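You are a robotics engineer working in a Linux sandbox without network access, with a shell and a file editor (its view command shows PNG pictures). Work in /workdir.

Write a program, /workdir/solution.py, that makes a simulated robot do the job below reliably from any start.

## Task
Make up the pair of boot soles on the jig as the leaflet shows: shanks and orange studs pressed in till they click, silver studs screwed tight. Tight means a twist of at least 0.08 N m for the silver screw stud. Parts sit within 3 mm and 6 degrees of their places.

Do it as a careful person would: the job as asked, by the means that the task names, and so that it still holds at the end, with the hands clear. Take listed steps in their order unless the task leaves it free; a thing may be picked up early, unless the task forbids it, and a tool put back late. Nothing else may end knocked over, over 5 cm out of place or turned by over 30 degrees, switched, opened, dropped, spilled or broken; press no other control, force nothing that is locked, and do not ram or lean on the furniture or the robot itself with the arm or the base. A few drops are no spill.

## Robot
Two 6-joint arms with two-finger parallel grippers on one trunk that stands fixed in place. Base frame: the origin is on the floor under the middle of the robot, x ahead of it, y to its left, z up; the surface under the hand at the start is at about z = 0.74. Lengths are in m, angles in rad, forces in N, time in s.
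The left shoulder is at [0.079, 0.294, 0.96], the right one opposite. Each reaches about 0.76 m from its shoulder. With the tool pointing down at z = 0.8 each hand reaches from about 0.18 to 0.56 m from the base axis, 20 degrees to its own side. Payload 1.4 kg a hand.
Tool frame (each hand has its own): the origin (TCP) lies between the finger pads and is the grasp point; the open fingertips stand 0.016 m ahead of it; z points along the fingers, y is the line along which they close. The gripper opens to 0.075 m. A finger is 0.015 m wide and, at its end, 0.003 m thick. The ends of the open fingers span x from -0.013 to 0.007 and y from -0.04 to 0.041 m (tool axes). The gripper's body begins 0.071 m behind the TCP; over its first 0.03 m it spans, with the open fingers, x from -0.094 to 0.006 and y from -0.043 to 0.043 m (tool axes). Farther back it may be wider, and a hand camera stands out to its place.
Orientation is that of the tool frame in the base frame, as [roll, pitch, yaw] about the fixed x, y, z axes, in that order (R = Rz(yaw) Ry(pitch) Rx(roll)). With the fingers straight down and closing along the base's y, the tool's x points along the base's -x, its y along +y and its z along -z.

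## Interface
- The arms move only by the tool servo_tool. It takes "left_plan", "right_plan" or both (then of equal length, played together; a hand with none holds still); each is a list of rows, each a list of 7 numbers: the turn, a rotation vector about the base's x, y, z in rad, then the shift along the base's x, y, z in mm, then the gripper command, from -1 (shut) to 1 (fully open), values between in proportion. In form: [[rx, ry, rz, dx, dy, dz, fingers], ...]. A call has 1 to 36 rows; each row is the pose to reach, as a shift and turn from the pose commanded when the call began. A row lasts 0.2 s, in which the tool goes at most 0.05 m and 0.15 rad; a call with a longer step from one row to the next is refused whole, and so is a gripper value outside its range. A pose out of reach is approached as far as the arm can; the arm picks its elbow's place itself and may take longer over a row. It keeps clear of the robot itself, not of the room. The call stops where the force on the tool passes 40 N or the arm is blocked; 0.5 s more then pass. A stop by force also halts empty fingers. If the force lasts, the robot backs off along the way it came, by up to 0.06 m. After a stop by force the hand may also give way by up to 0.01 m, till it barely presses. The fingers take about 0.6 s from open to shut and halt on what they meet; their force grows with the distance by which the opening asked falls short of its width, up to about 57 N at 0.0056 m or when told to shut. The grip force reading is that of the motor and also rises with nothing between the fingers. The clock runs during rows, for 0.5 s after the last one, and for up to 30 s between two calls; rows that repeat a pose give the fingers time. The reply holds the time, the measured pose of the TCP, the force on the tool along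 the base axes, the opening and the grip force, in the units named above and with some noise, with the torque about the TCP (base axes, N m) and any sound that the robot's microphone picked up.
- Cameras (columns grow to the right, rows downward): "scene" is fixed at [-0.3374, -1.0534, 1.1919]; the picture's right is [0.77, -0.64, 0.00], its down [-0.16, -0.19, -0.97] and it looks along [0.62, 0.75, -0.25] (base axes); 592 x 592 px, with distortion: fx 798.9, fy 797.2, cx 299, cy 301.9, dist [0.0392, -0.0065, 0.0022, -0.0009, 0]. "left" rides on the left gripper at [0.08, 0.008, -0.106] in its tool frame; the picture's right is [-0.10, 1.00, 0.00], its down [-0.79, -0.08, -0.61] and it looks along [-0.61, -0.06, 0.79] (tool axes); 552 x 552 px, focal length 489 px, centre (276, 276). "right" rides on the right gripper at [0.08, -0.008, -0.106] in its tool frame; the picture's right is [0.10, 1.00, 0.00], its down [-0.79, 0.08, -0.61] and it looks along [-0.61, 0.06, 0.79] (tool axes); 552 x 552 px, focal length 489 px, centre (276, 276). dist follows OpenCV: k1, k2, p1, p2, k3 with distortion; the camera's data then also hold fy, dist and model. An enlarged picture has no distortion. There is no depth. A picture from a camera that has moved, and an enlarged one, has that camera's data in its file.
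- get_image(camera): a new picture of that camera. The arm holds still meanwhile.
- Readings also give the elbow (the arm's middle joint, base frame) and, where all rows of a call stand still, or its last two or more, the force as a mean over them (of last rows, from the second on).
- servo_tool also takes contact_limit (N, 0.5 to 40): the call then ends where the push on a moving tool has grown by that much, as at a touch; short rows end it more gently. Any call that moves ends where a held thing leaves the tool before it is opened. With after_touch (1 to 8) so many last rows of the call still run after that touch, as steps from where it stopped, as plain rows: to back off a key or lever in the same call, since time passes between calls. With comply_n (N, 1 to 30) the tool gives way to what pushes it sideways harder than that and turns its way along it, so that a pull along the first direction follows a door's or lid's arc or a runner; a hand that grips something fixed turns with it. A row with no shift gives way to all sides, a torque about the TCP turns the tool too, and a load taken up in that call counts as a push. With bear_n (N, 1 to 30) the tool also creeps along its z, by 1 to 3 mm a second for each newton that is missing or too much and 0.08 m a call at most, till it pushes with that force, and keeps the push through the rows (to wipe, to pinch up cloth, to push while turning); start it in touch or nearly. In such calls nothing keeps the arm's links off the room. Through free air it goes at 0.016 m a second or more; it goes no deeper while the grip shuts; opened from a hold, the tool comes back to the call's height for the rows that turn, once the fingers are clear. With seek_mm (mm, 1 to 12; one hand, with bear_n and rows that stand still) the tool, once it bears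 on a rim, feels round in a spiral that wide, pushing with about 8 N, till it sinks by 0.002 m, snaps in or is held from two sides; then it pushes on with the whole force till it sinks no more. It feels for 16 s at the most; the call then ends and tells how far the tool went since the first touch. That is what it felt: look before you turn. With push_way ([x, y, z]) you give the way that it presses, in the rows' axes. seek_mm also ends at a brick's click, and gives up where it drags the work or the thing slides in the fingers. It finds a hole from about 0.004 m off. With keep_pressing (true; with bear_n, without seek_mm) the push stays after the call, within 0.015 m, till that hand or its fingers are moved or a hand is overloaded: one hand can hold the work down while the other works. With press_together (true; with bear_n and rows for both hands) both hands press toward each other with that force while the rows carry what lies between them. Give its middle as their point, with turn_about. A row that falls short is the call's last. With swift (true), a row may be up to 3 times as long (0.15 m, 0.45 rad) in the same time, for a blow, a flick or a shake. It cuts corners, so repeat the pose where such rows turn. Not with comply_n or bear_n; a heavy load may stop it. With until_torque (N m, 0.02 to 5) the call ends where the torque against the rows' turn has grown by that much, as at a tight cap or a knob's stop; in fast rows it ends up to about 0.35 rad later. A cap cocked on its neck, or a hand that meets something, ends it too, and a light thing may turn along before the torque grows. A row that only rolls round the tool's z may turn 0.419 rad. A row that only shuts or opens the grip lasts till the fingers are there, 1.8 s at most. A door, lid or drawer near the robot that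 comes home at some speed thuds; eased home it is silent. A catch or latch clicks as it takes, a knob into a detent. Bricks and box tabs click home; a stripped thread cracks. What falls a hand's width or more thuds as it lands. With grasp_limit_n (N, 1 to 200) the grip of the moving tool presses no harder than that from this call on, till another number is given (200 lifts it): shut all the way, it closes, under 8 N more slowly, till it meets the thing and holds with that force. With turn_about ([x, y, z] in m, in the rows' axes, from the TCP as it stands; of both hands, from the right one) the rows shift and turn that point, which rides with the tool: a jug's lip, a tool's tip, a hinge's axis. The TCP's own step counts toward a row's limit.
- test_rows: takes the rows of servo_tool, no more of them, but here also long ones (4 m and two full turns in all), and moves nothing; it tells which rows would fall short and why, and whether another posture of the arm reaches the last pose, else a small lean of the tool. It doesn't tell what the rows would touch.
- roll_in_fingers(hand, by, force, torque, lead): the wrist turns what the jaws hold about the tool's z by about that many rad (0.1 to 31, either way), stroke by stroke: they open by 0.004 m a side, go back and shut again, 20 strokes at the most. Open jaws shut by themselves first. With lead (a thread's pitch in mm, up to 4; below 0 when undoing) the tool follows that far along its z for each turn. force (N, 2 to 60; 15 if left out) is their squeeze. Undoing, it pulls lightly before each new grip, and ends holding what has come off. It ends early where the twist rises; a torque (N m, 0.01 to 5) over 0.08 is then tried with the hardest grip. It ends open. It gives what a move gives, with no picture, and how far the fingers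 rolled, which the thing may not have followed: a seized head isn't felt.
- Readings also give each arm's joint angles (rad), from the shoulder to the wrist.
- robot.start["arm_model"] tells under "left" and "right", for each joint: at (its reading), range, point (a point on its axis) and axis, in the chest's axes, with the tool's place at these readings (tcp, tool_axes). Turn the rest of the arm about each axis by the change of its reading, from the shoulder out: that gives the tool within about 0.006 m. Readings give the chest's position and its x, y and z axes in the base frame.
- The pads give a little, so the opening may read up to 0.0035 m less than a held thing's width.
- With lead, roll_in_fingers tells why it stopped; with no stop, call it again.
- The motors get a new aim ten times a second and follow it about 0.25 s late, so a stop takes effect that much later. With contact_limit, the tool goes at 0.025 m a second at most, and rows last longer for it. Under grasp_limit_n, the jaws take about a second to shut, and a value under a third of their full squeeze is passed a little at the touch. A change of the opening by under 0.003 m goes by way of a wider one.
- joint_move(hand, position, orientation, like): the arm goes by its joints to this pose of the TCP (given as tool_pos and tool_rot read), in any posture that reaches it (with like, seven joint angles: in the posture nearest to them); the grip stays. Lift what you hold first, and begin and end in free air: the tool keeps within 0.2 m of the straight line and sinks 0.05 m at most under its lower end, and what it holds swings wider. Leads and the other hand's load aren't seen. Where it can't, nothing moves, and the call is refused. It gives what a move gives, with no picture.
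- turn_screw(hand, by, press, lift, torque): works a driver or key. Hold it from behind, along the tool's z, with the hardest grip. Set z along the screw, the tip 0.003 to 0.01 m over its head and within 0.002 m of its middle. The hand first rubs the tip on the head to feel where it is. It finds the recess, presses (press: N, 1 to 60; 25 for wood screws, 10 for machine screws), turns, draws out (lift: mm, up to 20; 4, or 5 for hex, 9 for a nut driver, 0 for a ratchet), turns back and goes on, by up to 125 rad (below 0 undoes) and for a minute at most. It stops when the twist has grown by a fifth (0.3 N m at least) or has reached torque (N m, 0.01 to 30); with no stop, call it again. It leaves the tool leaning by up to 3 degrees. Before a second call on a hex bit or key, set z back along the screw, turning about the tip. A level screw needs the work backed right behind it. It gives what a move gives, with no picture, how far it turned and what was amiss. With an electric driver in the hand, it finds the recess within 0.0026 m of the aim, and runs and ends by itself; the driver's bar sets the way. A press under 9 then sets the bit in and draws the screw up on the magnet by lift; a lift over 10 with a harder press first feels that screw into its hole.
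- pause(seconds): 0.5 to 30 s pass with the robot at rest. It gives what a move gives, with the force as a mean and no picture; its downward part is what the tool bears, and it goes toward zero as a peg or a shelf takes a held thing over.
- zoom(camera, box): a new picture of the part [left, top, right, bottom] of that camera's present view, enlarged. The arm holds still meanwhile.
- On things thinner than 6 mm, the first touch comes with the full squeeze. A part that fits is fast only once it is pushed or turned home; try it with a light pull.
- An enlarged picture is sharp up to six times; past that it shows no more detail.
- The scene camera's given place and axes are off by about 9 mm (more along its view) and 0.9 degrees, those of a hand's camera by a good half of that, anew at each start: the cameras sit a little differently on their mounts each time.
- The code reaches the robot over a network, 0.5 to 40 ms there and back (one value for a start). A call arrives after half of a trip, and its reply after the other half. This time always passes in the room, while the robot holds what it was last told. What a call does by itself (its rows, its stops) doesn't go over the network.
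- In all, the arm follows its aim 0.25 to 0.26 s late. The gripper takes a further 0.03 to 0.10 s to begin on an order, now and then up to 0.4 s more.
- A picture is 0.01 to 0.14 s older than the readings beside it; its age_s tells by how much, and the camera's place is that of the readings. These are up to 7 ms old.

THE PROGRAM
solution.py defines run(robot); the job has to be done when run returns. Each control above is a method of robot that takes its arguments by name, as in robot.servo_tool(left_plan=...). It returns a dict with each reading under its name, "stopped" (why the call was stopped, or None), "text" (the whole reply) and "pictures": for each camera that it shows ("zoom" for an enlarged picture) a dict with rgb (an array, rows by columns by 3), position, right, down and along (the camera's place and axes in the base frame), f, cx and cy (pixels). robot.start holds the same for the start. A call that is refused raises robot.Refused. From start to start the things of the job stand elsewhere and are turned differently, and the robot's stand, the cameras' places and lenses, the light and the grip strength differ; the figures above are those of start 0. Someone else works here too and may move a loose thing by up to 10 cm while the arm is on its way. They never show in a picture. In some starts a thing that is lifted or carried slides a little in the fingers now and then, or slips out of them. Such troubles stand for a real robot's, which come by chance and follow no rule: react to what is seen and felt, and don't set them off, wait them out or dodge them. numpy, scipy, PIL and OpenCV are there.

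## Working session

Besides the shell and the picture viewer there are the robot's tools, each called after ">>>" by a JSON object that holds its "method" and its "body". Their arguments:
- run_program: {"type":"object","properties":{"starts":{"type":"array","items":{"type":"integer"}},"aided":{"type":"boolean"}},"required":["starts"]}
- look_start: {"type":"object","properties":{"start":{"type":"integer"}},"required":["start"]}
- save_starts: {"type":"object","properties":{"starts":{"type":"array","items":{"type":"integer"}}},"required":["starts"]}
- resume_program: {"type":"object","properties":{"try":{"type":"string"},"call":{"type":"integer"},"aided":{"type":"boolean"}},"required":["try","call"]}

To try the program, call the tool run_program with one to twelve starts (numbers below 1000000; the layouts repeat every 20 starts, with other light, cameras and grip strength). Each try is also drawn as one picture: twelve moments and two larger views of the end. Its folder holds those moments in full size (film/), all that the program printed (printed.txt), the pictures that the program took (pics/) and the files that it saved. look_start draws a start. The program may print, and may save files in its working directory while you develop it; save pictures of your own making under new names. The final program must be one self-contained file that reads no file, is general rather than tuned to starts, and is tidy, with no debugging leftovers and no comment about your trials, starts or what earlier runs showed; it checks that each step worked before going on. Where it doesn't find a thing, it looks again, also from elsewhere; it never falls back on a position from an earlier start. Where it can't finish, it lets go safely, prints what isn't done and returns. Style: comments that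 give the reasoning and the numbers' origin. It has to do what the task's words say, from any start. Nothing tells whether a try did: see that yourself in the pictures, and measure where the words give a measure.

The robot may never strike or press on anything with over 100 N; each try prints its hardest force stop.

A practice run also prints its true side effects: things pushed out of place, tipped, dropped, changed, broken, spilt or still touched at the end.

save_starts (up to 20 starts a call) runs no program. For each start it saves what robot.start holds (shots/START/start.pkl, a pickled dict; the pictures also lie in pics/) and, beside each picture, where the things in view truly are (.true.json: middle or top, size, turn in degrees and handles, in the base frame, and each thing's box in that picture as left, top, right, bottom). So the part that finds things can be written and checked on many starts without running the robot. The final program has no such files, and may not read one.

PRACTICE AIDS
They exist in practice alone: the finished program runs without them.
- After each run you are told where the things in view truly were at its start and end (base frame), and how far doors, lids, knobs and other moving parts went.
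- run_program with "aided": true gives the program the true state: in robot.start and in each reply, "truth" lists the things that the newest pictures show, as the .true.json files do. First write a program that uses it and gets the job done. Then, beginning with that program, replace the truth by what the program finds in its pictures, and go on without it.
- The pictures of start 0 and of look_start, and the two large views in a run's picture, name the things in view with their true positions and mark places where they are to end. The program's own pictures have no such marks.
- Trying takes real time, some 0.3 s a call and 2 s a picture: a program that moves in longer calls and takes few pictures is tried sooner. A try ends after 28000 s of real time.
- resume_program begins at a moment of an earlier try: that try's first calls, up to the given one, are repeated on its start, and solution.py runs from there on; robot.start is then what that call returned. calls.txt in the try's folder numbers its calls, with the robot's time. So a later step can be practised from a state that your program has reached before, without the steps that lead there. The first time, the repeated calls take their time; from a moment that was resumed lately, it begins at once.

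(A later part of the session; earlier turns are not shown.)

View /tmp/all_scene.png

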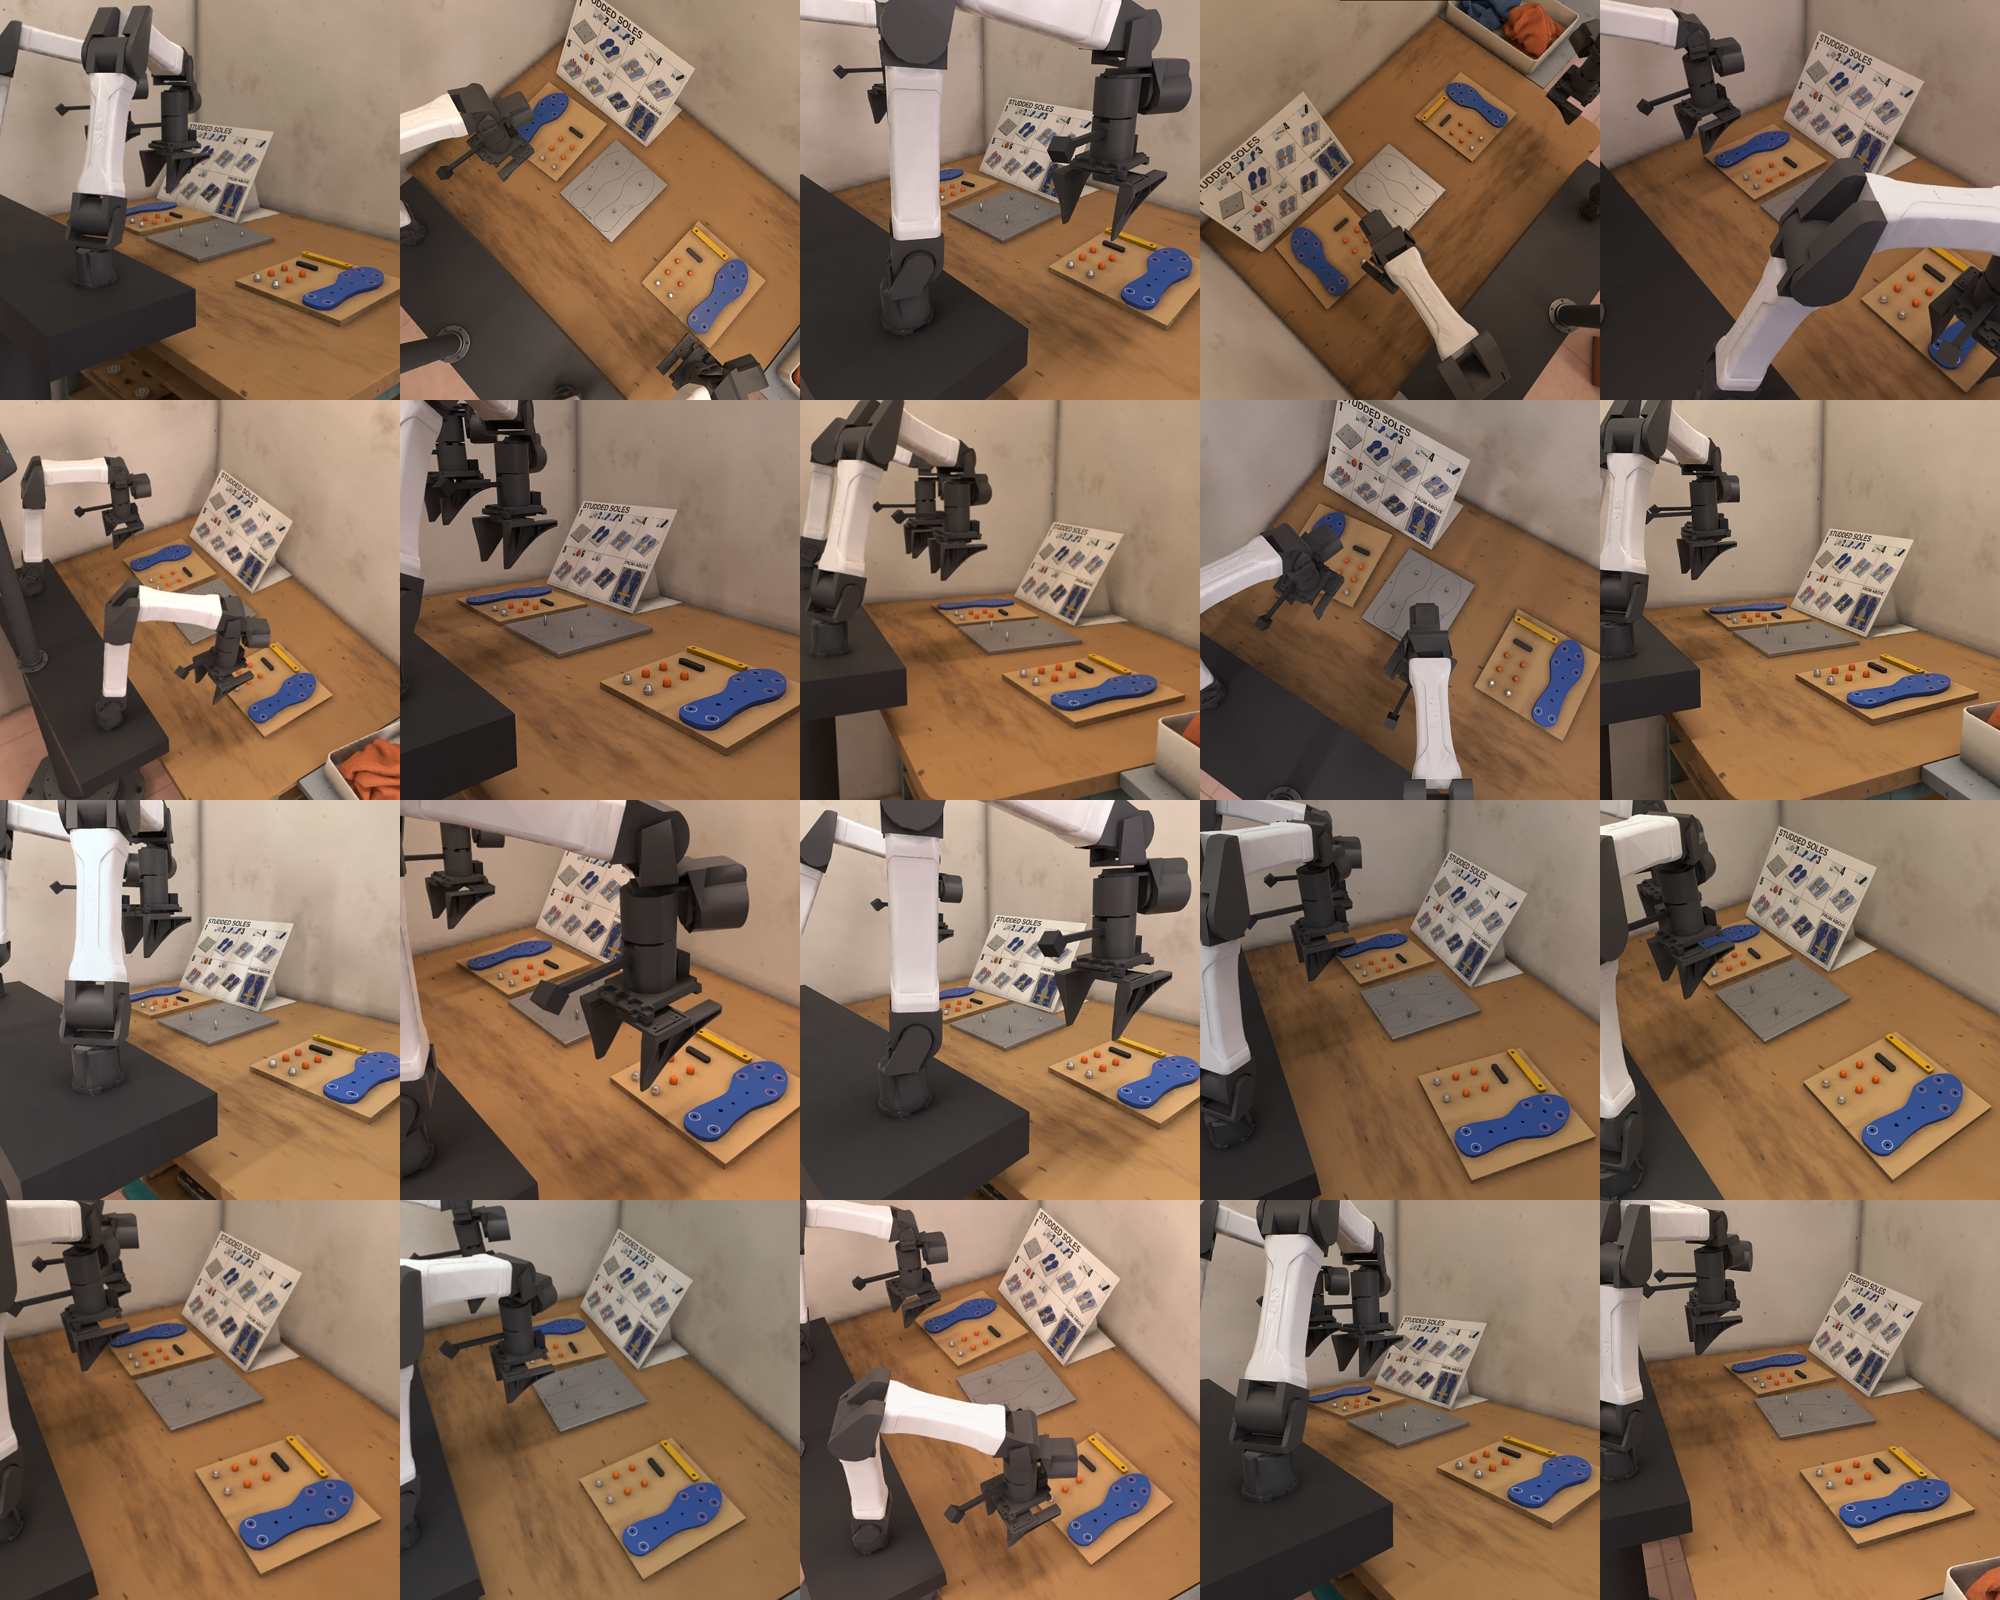

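View /tmp/all_left.png

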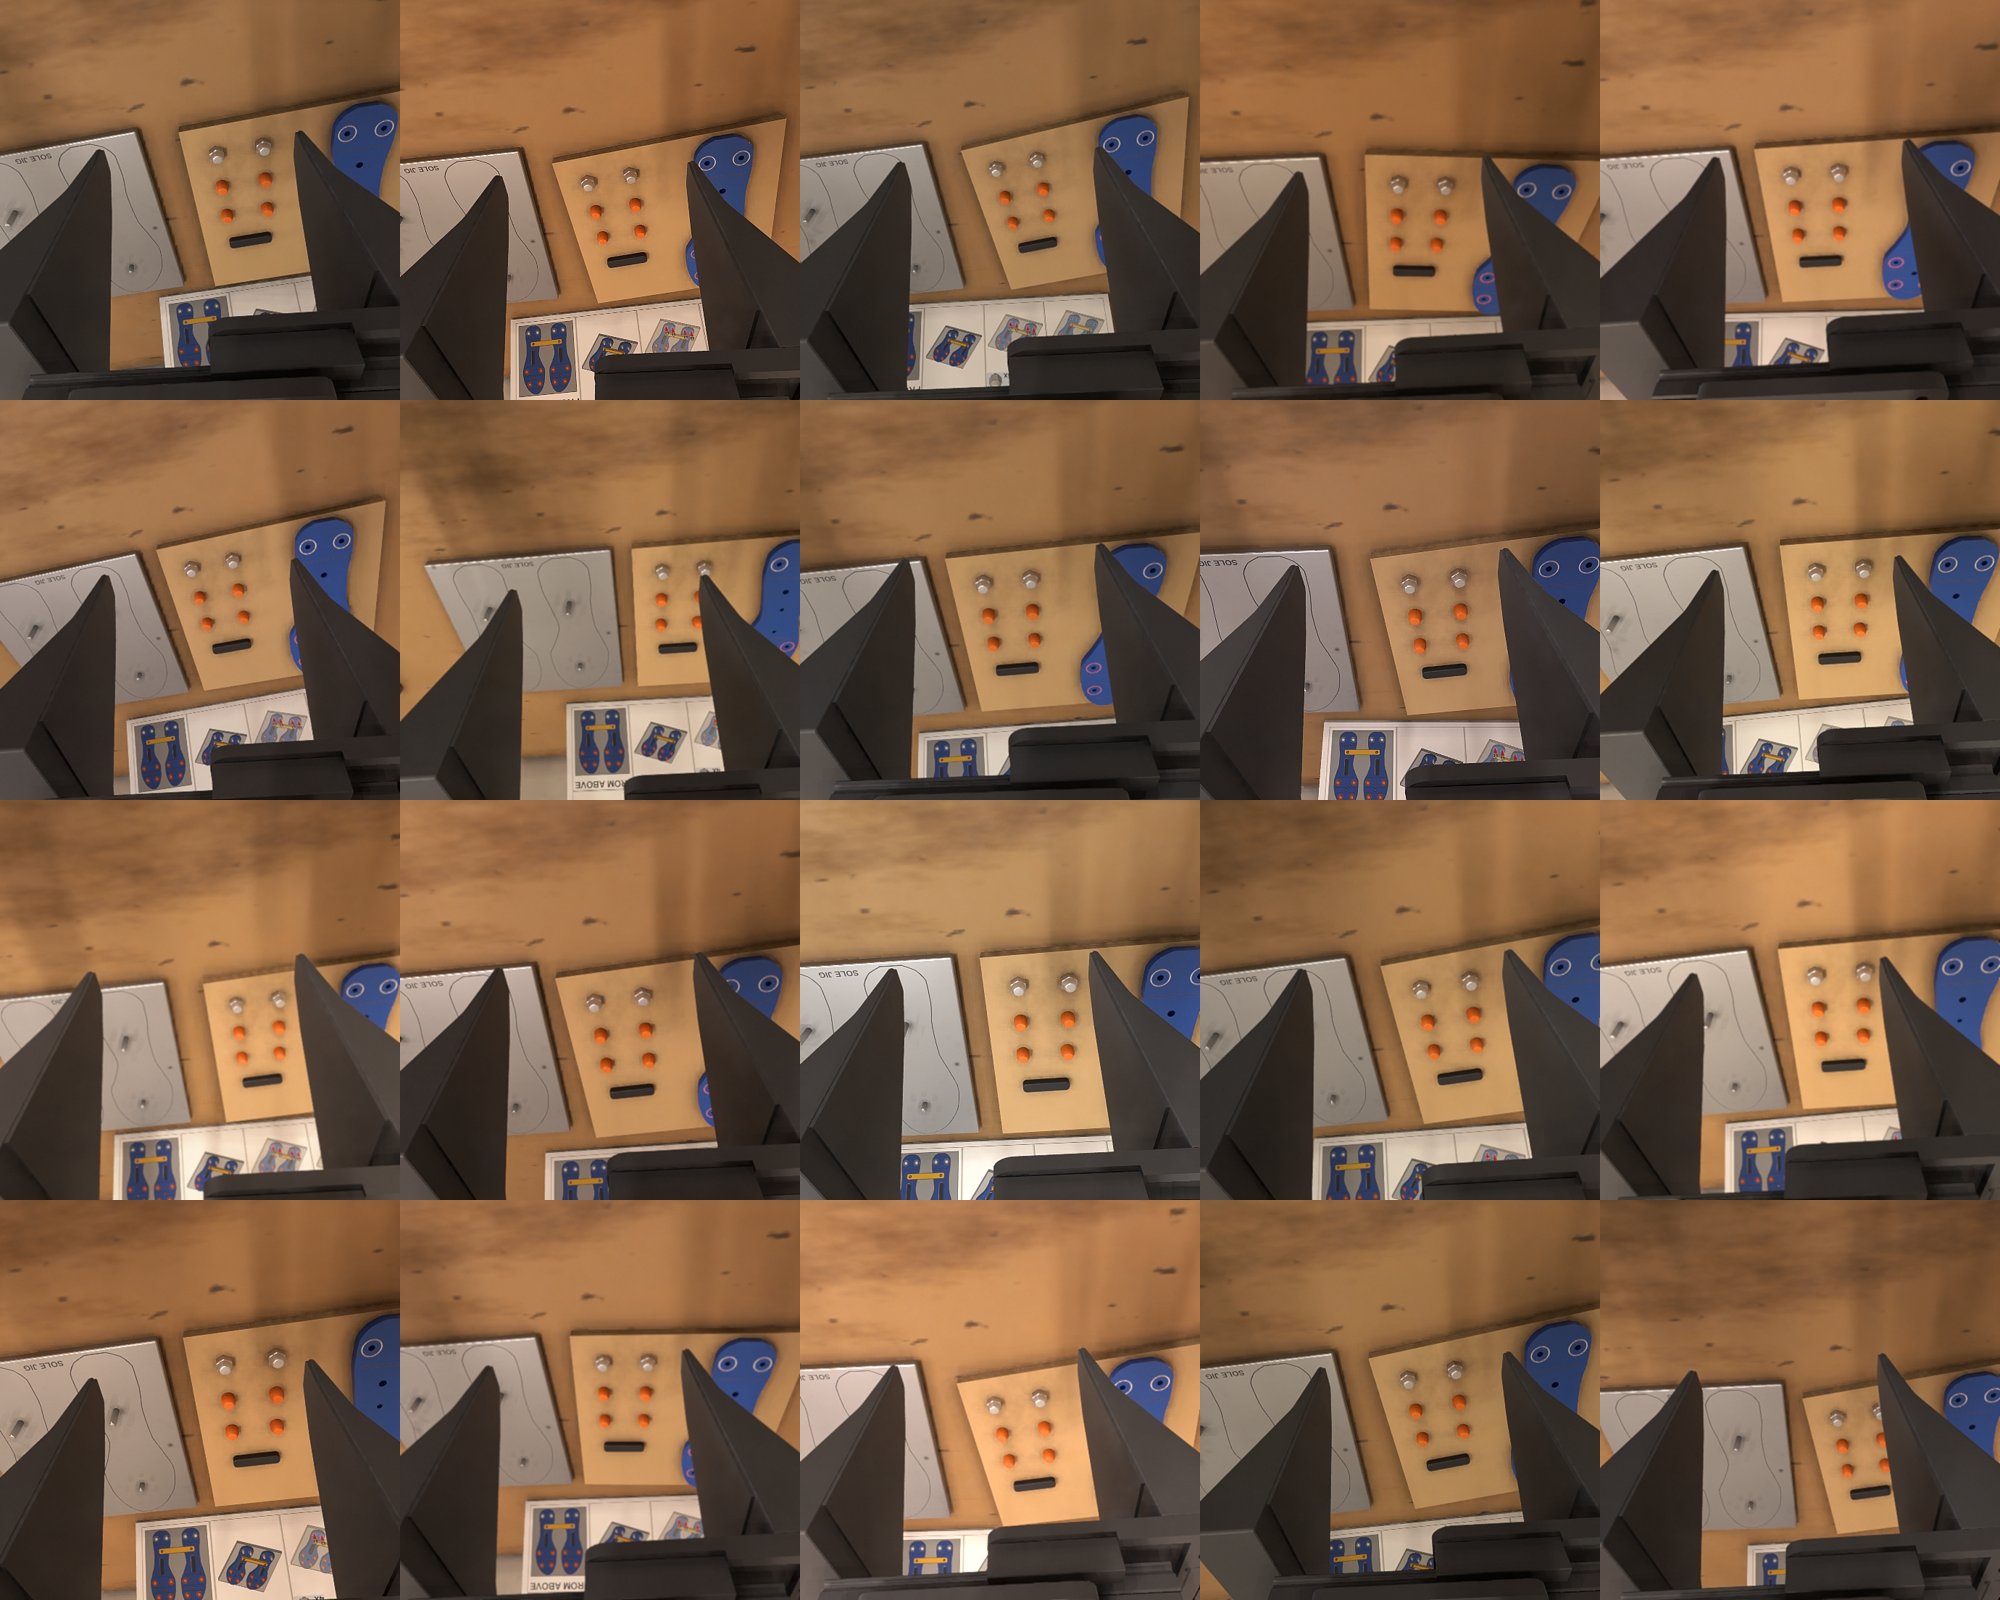

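View /tmp/all_right.png

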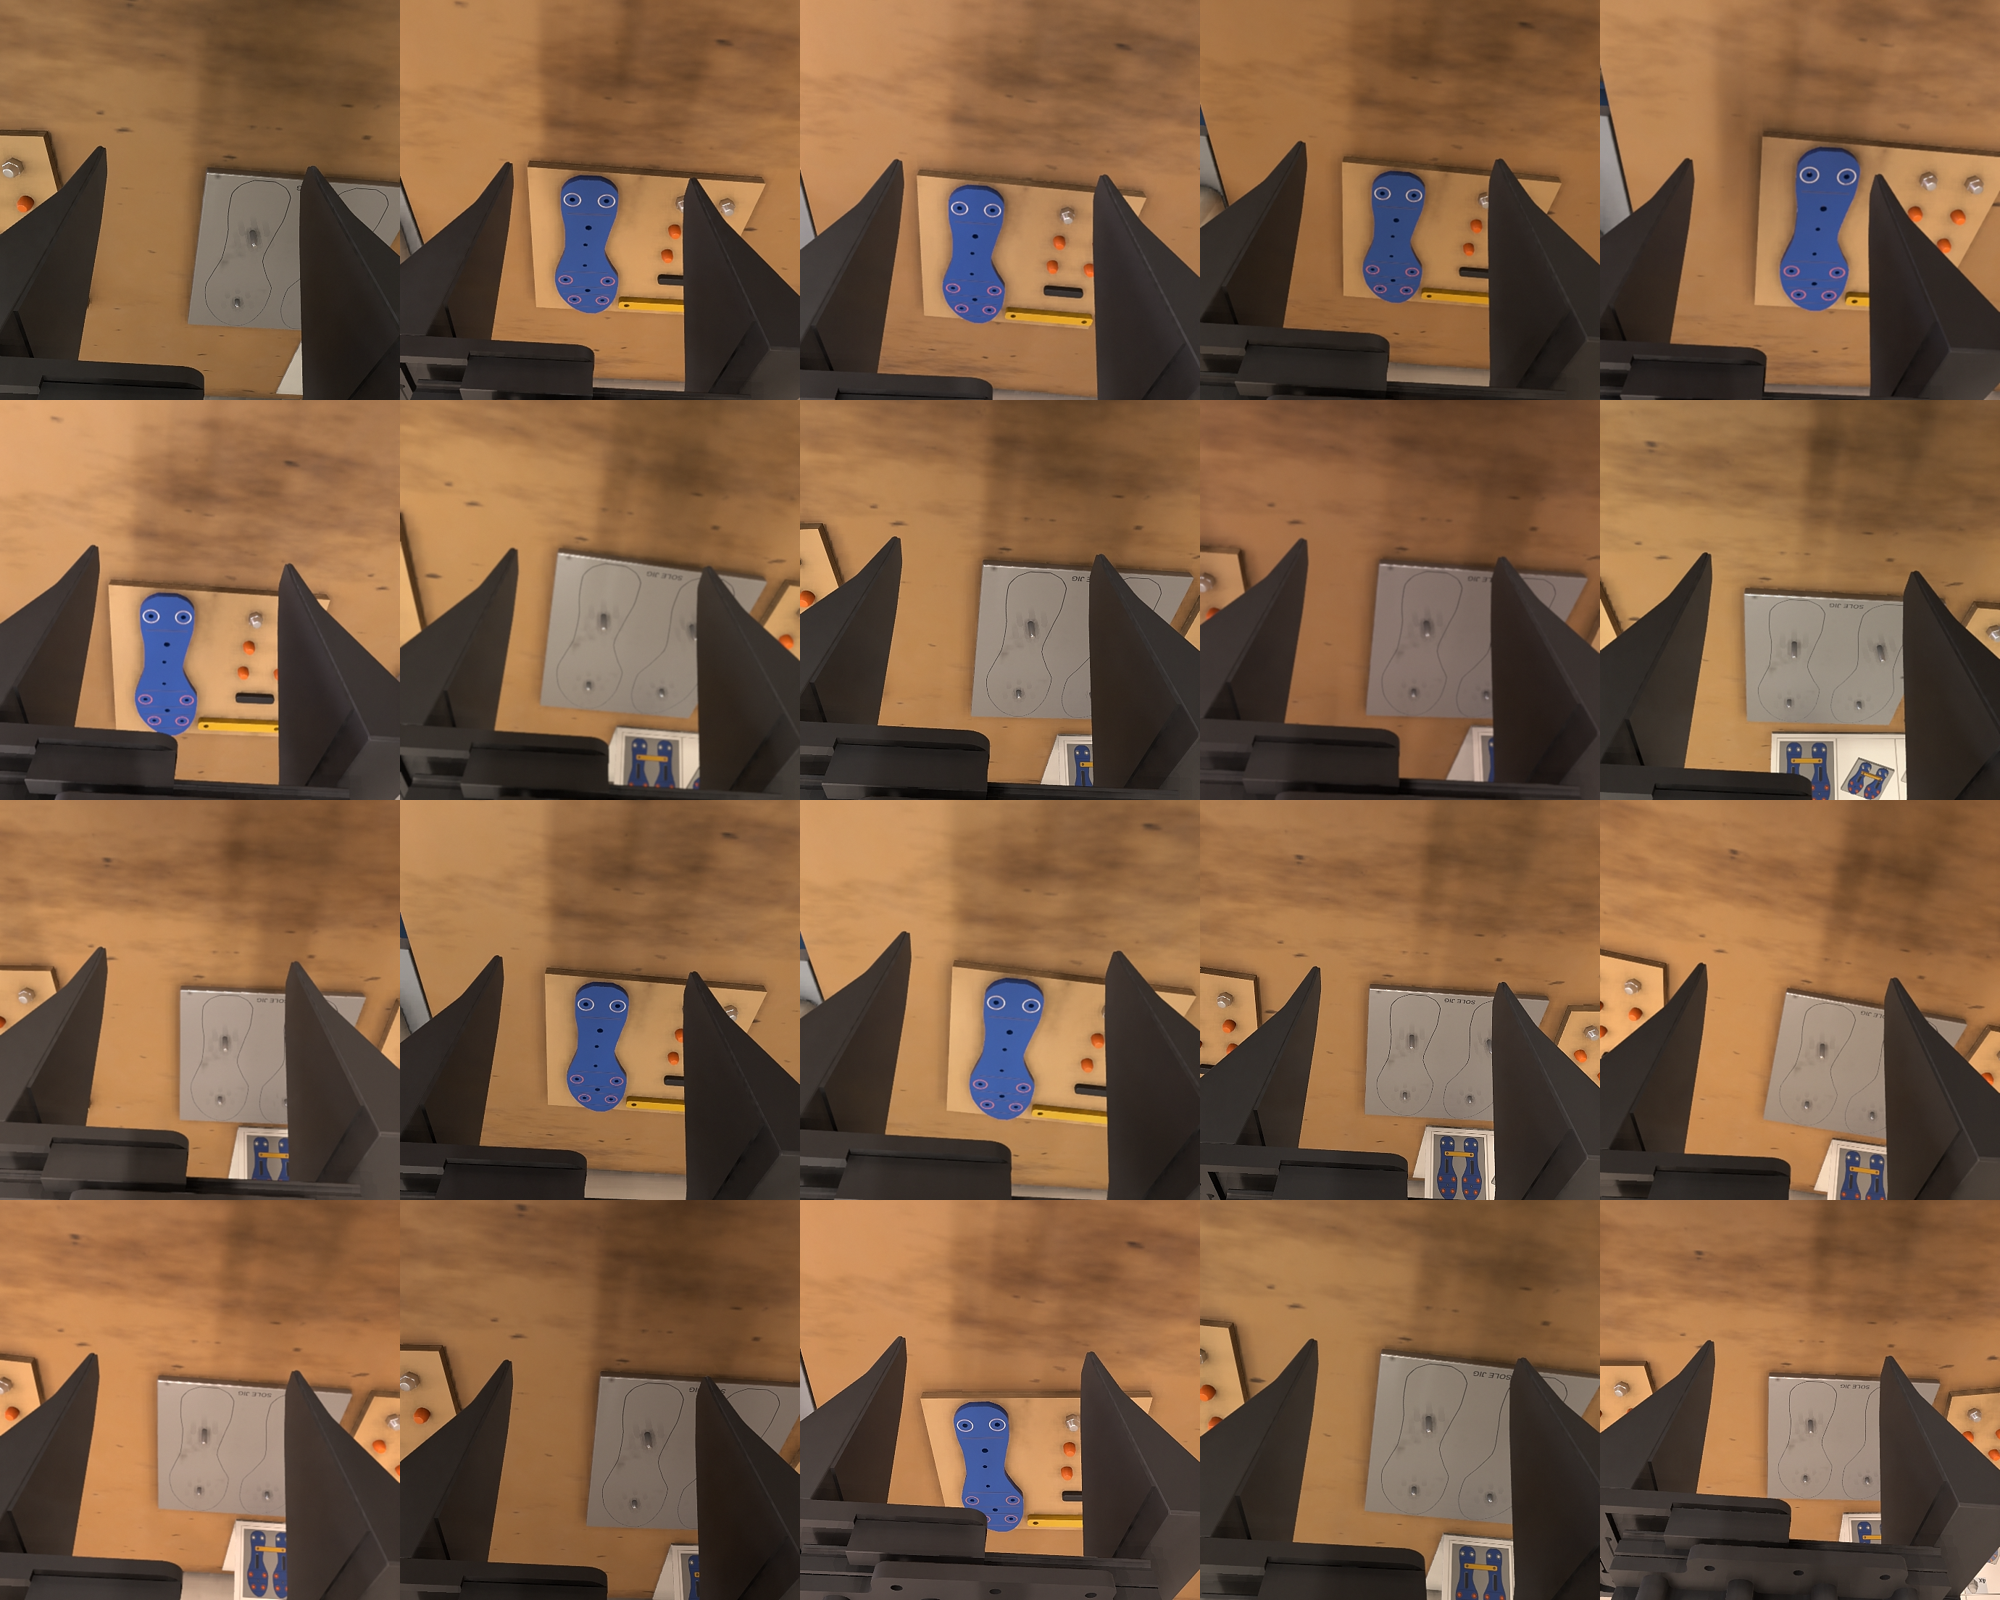

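```bash
cd /workdir; cat > solution.py <<'EOF'
import numpy as np, pickle
def run(robot):
    r=robot.zoom(camera='scene', box=[165,0,400,235])
    r=robot.zoom(camera='scene', box=[180,20,290,130])
    r=robot.zoom(camera='scene', box=[280,50,390,160])
    r=robot.zoom(camera='scene', box=[180,90,290,200])
    r=robot.zoom(camera='scene', box=[270,115,380,225])
    r=robot.zoom(camera='scene', box=[230,210,420,400])
    r=robot.zoom(camera='scene', box=[395,310,592,507])
EOF
cat > /tmp/m.py <<'EOF'
import pickle, numpy as np
from scipy.spatial.transform import Rotation as Ro
np.set_printoptions(precision=4,suppress=True,linewidth=200)
for s in range(20):
    d=pickle.load(open(f'shots/{s}/start.pkl','rb'))
    out=[]
    for h in ['left','right']:
        R=Ro.from_euler('xyz',d[h+'_tool_rot']).as_matrix(); p=np.array(d[h+'_tool_pos'])
        c=d['pictures'][h]
        out+= [R.T@(c['position']-p), R.T@c['along']]
    print(s,*out, [k for k in d['pictures']['left'] if k not in('rgb','position','right','down','along','f','cx','cy','age_s')])
EOF
python3 /tmp/m.py
```

```text
0 [ 0.0799  0.0074 -0.1067] [-0.6092 -0.0597  0.7908] [ 0.0799 -0.0073 -0.105 ] [-0.6091  0.0589  0.7909] []
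1 [ 0.0794  0.0081 -0.1068] [-0.6081 -0.0604  0.7915] [ 0.0794 -0.0078 -0.1058] [-0.6088  0.0594  0.7912] []
2 [ 0.0794  0.0077 -0.1063] [-0.6101 -0.059   0.7902] [ 0.0796 -0.008  -0.1053] [-0.6095  0.0607  0.7905] []
3 [ 0.0795  0.0078 -0.1062] [-0.6096 -0.061   0.7903] [ 0.0799 -0.0084 -0.1051] [-0.6095  0.0594  0.7905] []
4 [ 0.0799  0.0076 -0.1064] [-0.6089 -0.0595  0.7911] [ 0.0795 -0.007  -0.1053] [-0.6099  0.0576  0.7903] []
5 [ 0.0795  0.0082 -0.1066] [-0.61   -0.0616  0.7901] [ 0.0802 -0.0075 -0.1054] [-0.6109  0.0592  0.7894] []
6 [ 0.0793  0.0079 -0.1067] [-0.6073 -0.0619  0.7921] [ 0.0795 -0.0083 -0.1052] [-0.6079  0.0586  0.7919] []
7 [ 0.08    0.0077 -0.1065] [-0.6091 -0.0616  0.7908] [ 0.0822 -0.0077 -0.1033] [-0.61    0.0595  0.7902] []
8 [ 0.0791  0.0077 -0.1067] [-0.608  -0.0593  0.7917] [ 0.0796 -0.0083 -0.1053] [-0.607   0.061   0.7923] []
9 [ 0.0791  0.0082 -0.1065] [-0.6087 -0.0583  0.7912] [ 0.079  -0.0078 -0.1054] [-0.6086  0.0604  0.7912] []
10 [ 0.079   0.0077 -0.1067] [-0.6094 -0.061   0.7906] [ 0.0796 -0.0083 -0.105 ] [-0.6096  0.0579  0.7905] []
11 [ 0.0798  0.008  -0.1064] [-0.6087 -0.0599  0.7912] [ 0.079  -0.0075 -0.1051] [-0.6077  0.0584  0.792 ] []
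12 [ 0.0796  0.008  -0.1064] [-0.6094 -0.0592  0.7907] [ 0.0793 -0.0082 -0.1053] [-0.6097  0.0606  0.7902] []
13 [ 0.0793  0.0073 -0.1068] [-0.6084 -0.0581  0.7914] [ 0.0801 -0.0079 -0.1052] [-0.6098  0.0609  0.7902] []
14 [ 0.0799  0.008  -0.1065] [-0.6086 -0.0613  0.7911] [ 0.0792 -0.0072 -0.1056] [-0.6081  0.0584  0.7918] []
15 [ 0.0796  0.0079 -0.1064] [-0.6108 -0.0598  0.7895] [ 0.0798 -0.0083 -0.1054] [-0.6104  0.0605  0.7897] []
16 [ 0.0798  0.0077 -0.1066] [-0.6095 -0.0587  0.7907] [ 0.0795 -0.0074 -0.1054] [-0.6098  0.0601  0.7903] []
17 [ 0.08    0.0079 -0.1067] [-0.6105 -0.0607  0.7897] [ 0.0796 -0.0075 -0.1052] [-0.6097  0.0595  0.7904] []
18 [ 0.0794  0.008  -0.1066] [-0.6096 -0.0588  0.7905] [ 0.0791 -0.0078 -0.1055] [-0.6111  0.0601  0.7892] []
19 [ 0.0788  0.0077 -0.1064] [-0.6091 -0.0585  0.7908] [ 0.0799 -0.008  -0.1032] [-0.6099  0.0608  0.7901] []
```

>>> {"method": "run_program", "body": {"starts": [8], "aided": true}}

```text
start 8: the program ran to its end; ended at 0 s after 7 calls; force stops 0; side effects: none; picture: runs/003_start8/film.png
truly, at the start (base frame, m): left boot sole middle [0.556, 0.37, 0.757], turned -86.0 degrees; right boot sole middle [0.567, -0.428, 0.757], turned -88.0 degrees; yellow clamp bar middle [0.667, -0.31, 0.758], turned -90.0 degrees; black shank middle [0.61, 0.247, 0.754], turned 6.0 degrees; orange stud middle [0.519, 0.212, 0.756], turned -84.0 degrees; orange stud middle [0.513, 0.262, 0.756], turned -84.0 degrees; orange stud middle [0.563, 0.217, 0.756], turned -84.0 degrees; orange stud middle [0.558, 0.267, 0.756], turned -84.0 degrees; silver screw stud middle [0.474, 0.207, 0.757], turned -84.0 degrees; silver screw stud middle [0.468, 0.257, 0.757], turned -84.0 degrees; black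 shank middle [0.607, -0.3, 0.754], turned 0.0 degrees; orange stud middle [0.512, -0.275, 0.756], turned -90.0 degrees; orange stud middle [0.512, -0.325, 0.756], turned -90.0 degrees; orange stud middle [0.557, -0.275, 0.756], turned -90.0 degrees; orange stud middle [0.557, -0.325, 0.756], turned -90.0 degrees; silver screw stud middle [0.467, -0.275, 0.757], turned -90.0 degrees
truly, at the end (base frame, m): left boot sole middle [0.556, 0.37, 0.757], turned -86.0 degrees; right boot sole middle [0.567, -0.428, 0.757], turned -88.0 degrees; yellow clamp bar middle [0.667, -0.31, 0.758], turned -90.0 degrees; black shank middle [0.61, 0.247, 0.754], turned 6.0 degrees; orange stud middle [0.519, 0.212, 0.756], turned -84.0 degrees; orange stud middle [0.513, 0.262, 0.756], turned -84.0 degrees; orange stud middle [0.563, 0.217, 0.756], turned -84.0 degrees; orange stud middle [0.558, 0.267, 0.756], turned -84.0 degrees; silver screw stud middle [0.474, 0.207, 0.757], turned -84.0 degrees; silver screw stud middle [0.468, 0.257, 0.757], turned -84.0 degrees; black shank middle [0.607, -0.3, 0.754], turned 0.0 degrees; orange stud middle [0.512, -0.275, 0.756], turned -90.0 degrees; orange stud middle [0.512, -0.325, 0.756], turned -90.0 degrees; orange stud middle [0.557, -0.275, 0.756], turned -90.0 degrees; orange stud middle [0.557, -0.325, 0.756], turned -90.0 degrees; silver screw stud middle [0.467, -0.275, 0.757], turned -90.0 degrees
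```

>>> {"method": "look_start", "body": {"start": 8}}

```text
time_s: 0.0
left_tool_pos: [0.3385, 0.2023, 0.9571]
left_tool_rot: [-3.133, 0.0, 3.141]
left_ft_force: [0.0, 0.4, -0.4]
left_ft_torque: [-0.01, -0.05, 0.02]
left_grip_width: 0.0749
left_gripper_force: 0.0
left_joint angles: [0.29, 0.248, 0.0, 1.635, 1.255, 1.562, 0.29]
left_elbow: [0.1423, 0.278, 1.2161]
right_tool_pos: [0.3169, -0.103, 0.9571]
right_tool_rot: [3.135, -0.002, -3.14]
right_ft_force: [0.2, -0.7, -0.3]
right_ft_torque: [0.06, -0.02, -0.03]
right_grip_width: 0.0748
right_gripper_force: 0.0
right_joint angles: [0.576, 0.337, 0.0, 1.522, 1.281, 1.564, 0.574]
right_elbow: [0.1505, -0.2418, 1.2081]
chest position: [0.0001, 0.0, 0.96]
chest axes: [[1.0, 0.0, 0.0], [0.0, 1.0, 0.0], [0.0, 0.0, 1.0]]
pictures: runs/004_start8/pics/000_scene.png, runs/004_start8/pics/000_right.png, runs/004_start8/pics/000_left.png
```

```bash
cd /workdir; cat > /workdir/mont.py <<'EOF'
import sys
from PIL import Image, ImageDraw
def mont(files,out,cols=3,W=552):
    rows=(len(files)+cols-1)//cols
    im=Image.new('RGB',(cols*W,rows*W))
    for i,f in enumerate(files):
        a=Image.open(f).convert('RGB').resize((W,W),Image.LANCZOS)
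        ImageDraw.Draw(a).text((3,3),f.split('/')[-1][:-4],fill=(0,255,0))
        im.paste(a,((i%cols)*W,(i//cols)*W))
    im.save(out)
if __name__=='__main__':
    mont(sys.argv[3:],'/tmp/v.png',int(sys.argv[1]),int(sys.argv[2]))
EOF
python3 mont.py 3 520 runs/003_start8/pics/00[2-7]_zoom.png
```

```text
(no output)
```

View /tmp/v.png

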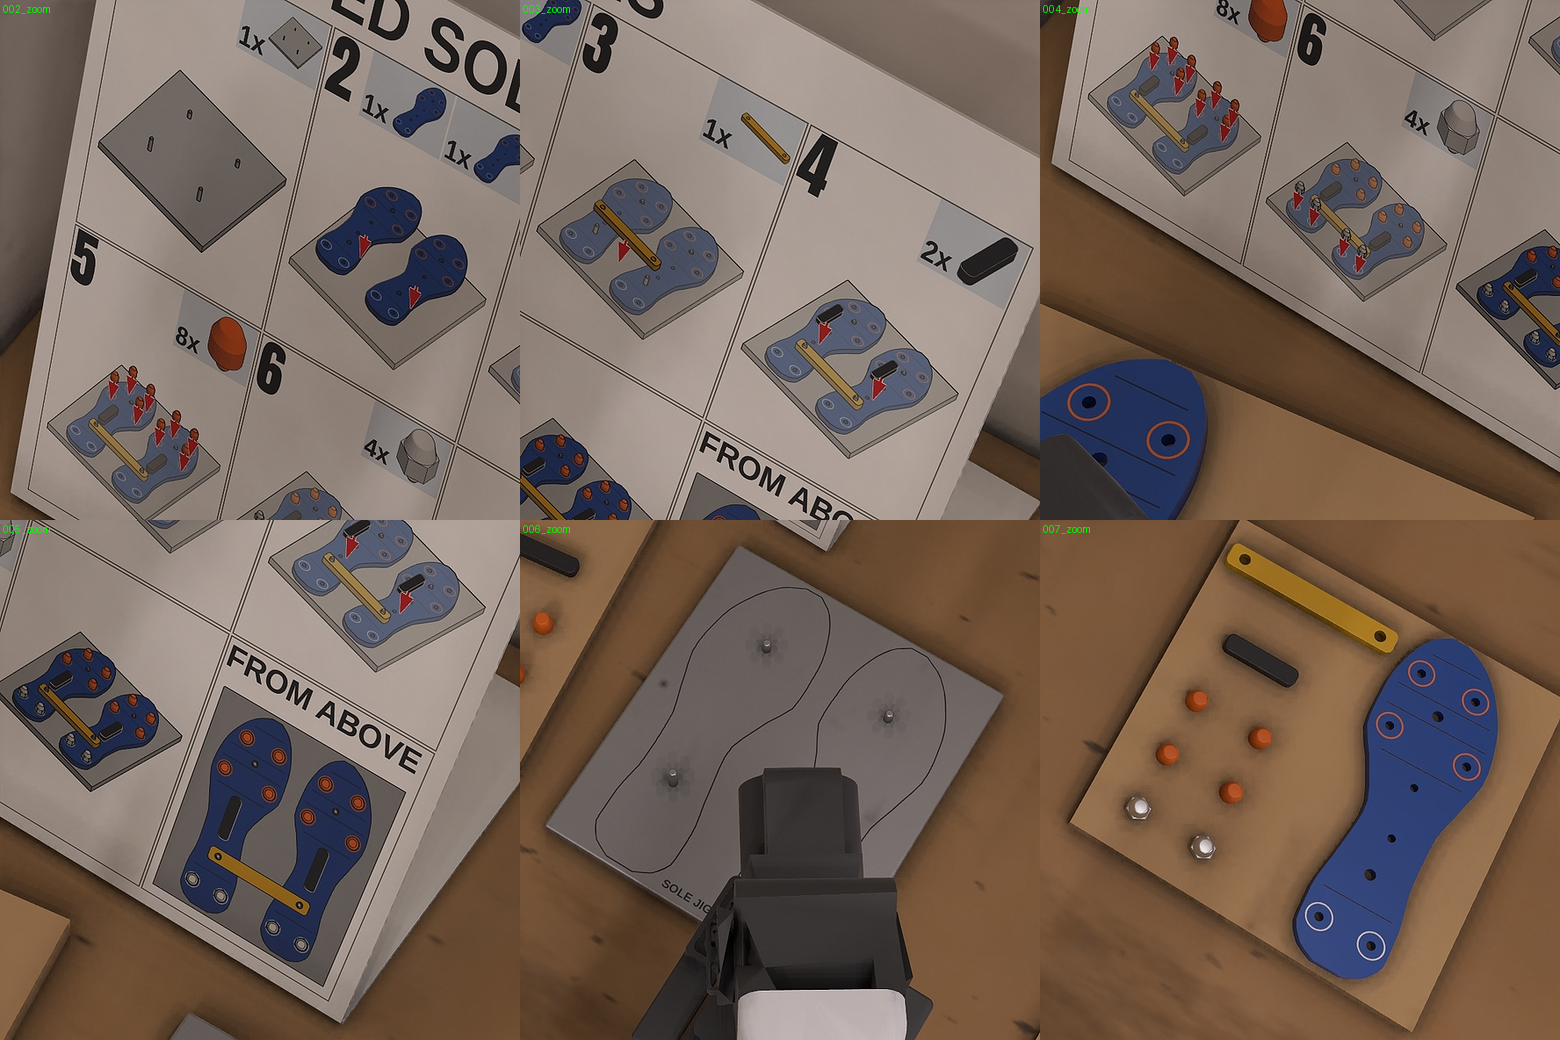

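```bash
mkdir -p /workdir/dev; cd /workdir/dev; cat > kin.py <<'EOF'
import numpy as np
from scipy.spatial.transform import Rotation as Ro
def rotv(v): return Ro.from_rotvec(v).as_matrix()
def vrot(R): return Ro.from_matrix(R).as_rotvec()
def pose(R,p):
    T=np.eye(4);T[:3,:3]=R;T[:3,3]=p;return T
class Kin:
    def __init__(s,m,chest=(0,0,0.96)):
        k=[0,1,3,4,5,6]
        s.at=np.array(m['at'])[k]; s.rng=np.array(m['range'])[k]
        s.pt=np.array(m['point'])[k]+chest; ax=np.array(m['axis'])[k]; s.ax=ax/np.linalg.norm(ax,axis=1)[:,None]
        u,_,vt=np.linalg.svd(np.array(m['tool_axes']).T)
        s.T0=pose(u@vt,np.array(m['tcp'])+chest)
    def fk(s,q,jac=False):
        T=np.eye(4);A=[];P=[]
        for a,p,d in zip(s.ax,s.pt,q-s.at):
            A.append(T[:3,:3]@a);P.append(T[:3,:3]@p+T[:3,3])
            R=rotv(a*d);T=T@pose(R,p-R@p)
        T=T@s.T0
        if not jac: return T
        A=np.array(A);P=np.array(P)
        return T,np.vstack([np.cross(A,T[:3,3]-P).T,A.T])
    def ik(s,T,q=None):
        q=s.at.copy() if q is None else q.copy()
        for i in range(100):
            C,J=s.fk(q,True)
            e=np.r_[T[:3,3]-C[:3,3],0.3*vrot(T[:3,:3]@C[:3,:3].T)];J[3:]*=0.3
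            if np.abs(e).max()<1e-5: break
            d=J.T@np.linalg.solve(J@J.T+1e-4*np.eye(6),e)
            q=np.clip(q+d*min(1,0.3/np.abs(d).max()),s.rng[:,0],s.rng[:,1])
        return q,np.linalg.norm(e)
def tool(p,head,tilt,roll=0):
    R=rotv([0,0,np.radians(head)])@rotv([np.radians(roll),0,0])@rotv([0,-np.radians(tilt),0])@np.diag([-1.,1,-1])
    return pose(R,p)
EOF
cat > t1.py <<'EOF'
import pickle
from kin import *
np.set_printoptions(precision=3,suppress=True,linewidth=200)
d=pickle.load(open('../shots/8/start.pkl','rb'))
K={h:Kin(d['arm_model'][h]) for h in('left','right')}
d2=pickle.load(open('../shots/1/start.pkl','rb'))
for h in K:
    q=np.array(d2[h+'_joint angles'])[[0,1,3,4,5,6]]
    print(K[h].fk(q)[:3,3],d2[h+'_tool_pos'])
    print(K[h].fk(np.array([0,0,1.5708,1.5708,1.5708,0]),True))
def scan(h,p,head,roll=0):
    out=[]
    for t in range(-10,60,5):
        q,e=K[h].ik(tool(p,head,t,roll))
        out.append(f'{t}:{q[2]:.2f}' if e<1e-3 else f'{t}:x{e*1000:.0f}')
    print(h,p,head,roll,' '.join(out))
    return q
scan('left',[0.48,0.2,0.77],-10)
scan('left',[0.57,0.21,0.77],-10)
scan('left',[0.62,0.23,0.77],0)
scan('left',[0.62,0.23,0.77],-90)
scan('left',[0.62,0.23,0.77],90)
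scan('left',[0.55,0.07,0.77],0)
scan('left',[0.55,0.07,0.77],-90)
scan('left',[0.64,0.05,0.77],-23)
scan('right',[0.64,-0.02,0.77],25)
scan('right',[0.55,-0.04,0.77],90)
scan('right',[0.55,-0.04,0.77],0)
scan('right',[0.66,-0.31,0.77],0)
scan('right',[0.50,0.02,0.77],0)
scan('right',[0.55,-0.44,0.77],0)
scan('right',[0.45,-0.04,0.77],30)
# jig from scene camera of start 8
import json
c=json.load(open('../runs/003_start8/pics/006_zoom.json'))
print(c)
def back(u,v,z):
    u*=592/520;v*=592/520
    r=np.array(c['along'])+np.array(c['right'])*(u-c['cx'])/c['f']+np.array(c['down'])*(v-c['cy'])/c['f']
    return np.array(c['position'])+r*(z-c['position'][2])/r[2]
for u,v in [(246,130),(368,199),(152,262),(219,27),(483,174),(27,305)]: print(back(u,v,0.752))
EOF
python3 t1.py
```

```text
[0.329 0.219 0.996] [0.3296, 0.2183, 0.9958]
(array([[-1.   ,  0.   ,  0.   ,  0.281],
       [ 0.   ,  1.   ,  0.   ,  0.3  ],
       [-0.   ,  0.   , -1.   ,  1.044],
       [ 0.   ,  0.   ,  0.   ,  1.   ]]), array([[-0.   ,  0.084, -0.18 , -0.24 ,  0.   , -0.   ],
       [-0.221, -0.   ,  0.   ,  0.   ,  0.166, -0.044],
       [-0.   , -0.201, -0.201,  0.044, -0.   , -0.   ],
       [ 0.   ,  0.   ,  0.   ,  0.   ,  1.   , -0.   ],
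       [ 0.   ,  1.   ,  1.   ,  1.   , -0.   , -0.   ],
       [-1.   ,  0.   ,  0.   ,  0.   ,  0.   ,  1.   ]]))
[ 0.281 -0.436  0.956] [0.2802, -0.4362, 0.9563]
(array([[-1.   , -0.   ,  0.   ,  0.281],
       [-0.   ,  1.   , -0.   , -0.3  ],
       [-0.   , -0.   , -1.   ,  1.044],
       [ 0.   ,  0.   ,  0.   ,  1.   ]]), array([[-0.   ,  0.084, -0.18 , -0.24 ,  0.   ,  0.   ],
       [ 0.221,  0.   , -0.   , -0.   , -0.166,  0.044],
       [ 0.   , -0.201, -0.201,  0.044, -0.   , -0.   ],
       [ 0.   , -0.   , -0.   , -0.   , -1.   ,  0.   ],
       [ 0.   ,  1.   ,  1.   ,  1.   , -0.   , -0.   ],
       [ 1.   ,  0.   , -0.   , -0.   ,  0.   , -1.   ]]))
left [0.48, 0.2, 0.77] -10 0 -10:0.77 -5:1.01 0:1.20 5:1.36 10:1.50 15:1.64 20:1.76 25:1.88 30:1.98 35:2.09 40:2.18 45:2.27 50:2.34 55:2.41
left [0.57, 0.21, 0.77] -10 0 -10:x56 -5:x39 0:x25 5:x7 10:0.70 15:0.98 20:1.18 25:1.35 30:1.50 35:1.63 40:1.74 45:1.84 50:1.93 55:2.01
left [0.62, 0.23, 0.77] 0 0 -10:x93 -5:x82 0:x64 5:x46 10:x28 15:x10 20:0.63 25:0.94 30:1.14 35:1.31 40:1.45 45:1.57 50:1.67 55:1.76
left [0.62, 0.23, 0.77] -90 0 -10:x41 -5:x38 0:x34 5:x31 10:x28 15:x24 20:x25 25:x22 30:x22 35:x23 40:x23 45:x23 50:x26 55:x28
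left [0.62, 0.23, 0.77] 90 0 -10:x22 -5:x23 0:x24 5:x26 10:x28 15:x30 20:x31 25:x34 30:x38 35:x43 40:x48 45:x55 50:x63 55:x72
left [0.55, 0.07, 0.77] 0 0 -10:x68 -5:x56 0:x41 5:x25 10:x9 15:0.63 20:0.92 25:1.11 30:1.27 35:1.41 40:1.53 45:1.63 50:1.72 55:1.80
left [0.55, 0.07, 0.77] -90 0 -10:x39 -5:x33 0:x25 5:x18 10:x9 15:0.33 20:0.62 25:0.76 30:0.86 35:0.95 40:1.02 45:1.08 50:1.13 55:1.18
left [0.64, 0.05, 0.77] -23 0 -10:x148 -5:x130 0:x112 5:x102 10:x86 15:x67 20:x49 25:x31 30:x14 35:0.53 40:0.86 45:1.07 50:1.22 55:1.34
right [0.64, -0.02, 0.77] 25 0 -10:x171 -5:x153 0:x135 5:x116 10:x98 15:x79 20:x60 25:x42 30:x24 35:x7 40:0.68 45:0.94 50:1.11 55:1.24
right [0.55, -0.04, 0.77] 90 0 -10:x54 -5:x46 0:x37 5:x30 10:x21 15:x11 20:x2 25:0.57 30:0.73 35:0.85 40:0.94 45:1.02 50:1.09 55:1.15
right [0.55, -0.04, 0.77] 0 0 -10:x82 -5:x68 0:x52 5:x35 10:x19 15:x3 20:0.72 25:0.97 30:1.15 35:1.29 40:1.42 45:1.53 50:1.63 55:1.71
right [0.66, -0.31, 0.77] 0 0 -10:x124 -5:x103 0:x95 5:x77 10:x59 15:x41 20:x24 25:x3 30:0.75 35:1.00 40:1.18 45:1.33 50:1.45 55:1.55
right [0.5, 0.02, 0.77] 0 0 -10:x68 -5:x55 0:x40 5:x25 10:x12 15:0.53 20:0.83 25:1.03 30:1.18 35:1.31 40:1.43 45:1.53 50:1.61 55:1.69
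right [0.55, -0.44, 0.77] 0 0 -10:x52 -5:x32 0:x17 5:0.41 10:0.83 15:1.06 20:1.24 25:1.39 30:1.53 35:1.65 40:1.76 45:1.86 50:1.94 55:2.02
right [0.45, -0.04, 0.77] 30 0 -10:x42 -5:0.36 0:0.81 5:1.05 10:1.24 15:1.40 20:1.54 25:1.67 30:1.79 35:1.90 40:2.00 45:2.09 50:2.17 55:2.25
{'position': [0.2063, -0.1575, 1.8568], 'right': [0.5265, -0.8502, 0.0], 'down': [-0.803, -0.4973, -0.3284], 'along': [0.2792, 0.1729, -0.9445], 'f': 1857.2, 'cx': 215.1, 'cy': 286.6, 'age_s': 0.068}
[0.636 0.059 0.752]
[ 0.636 -0.044  0.752]
[0.512 0.063 0.752]
[0.697 0.12  0.752]
[ 0.697 -0.106  0.752]
[0.438 0.121 0.752]
```

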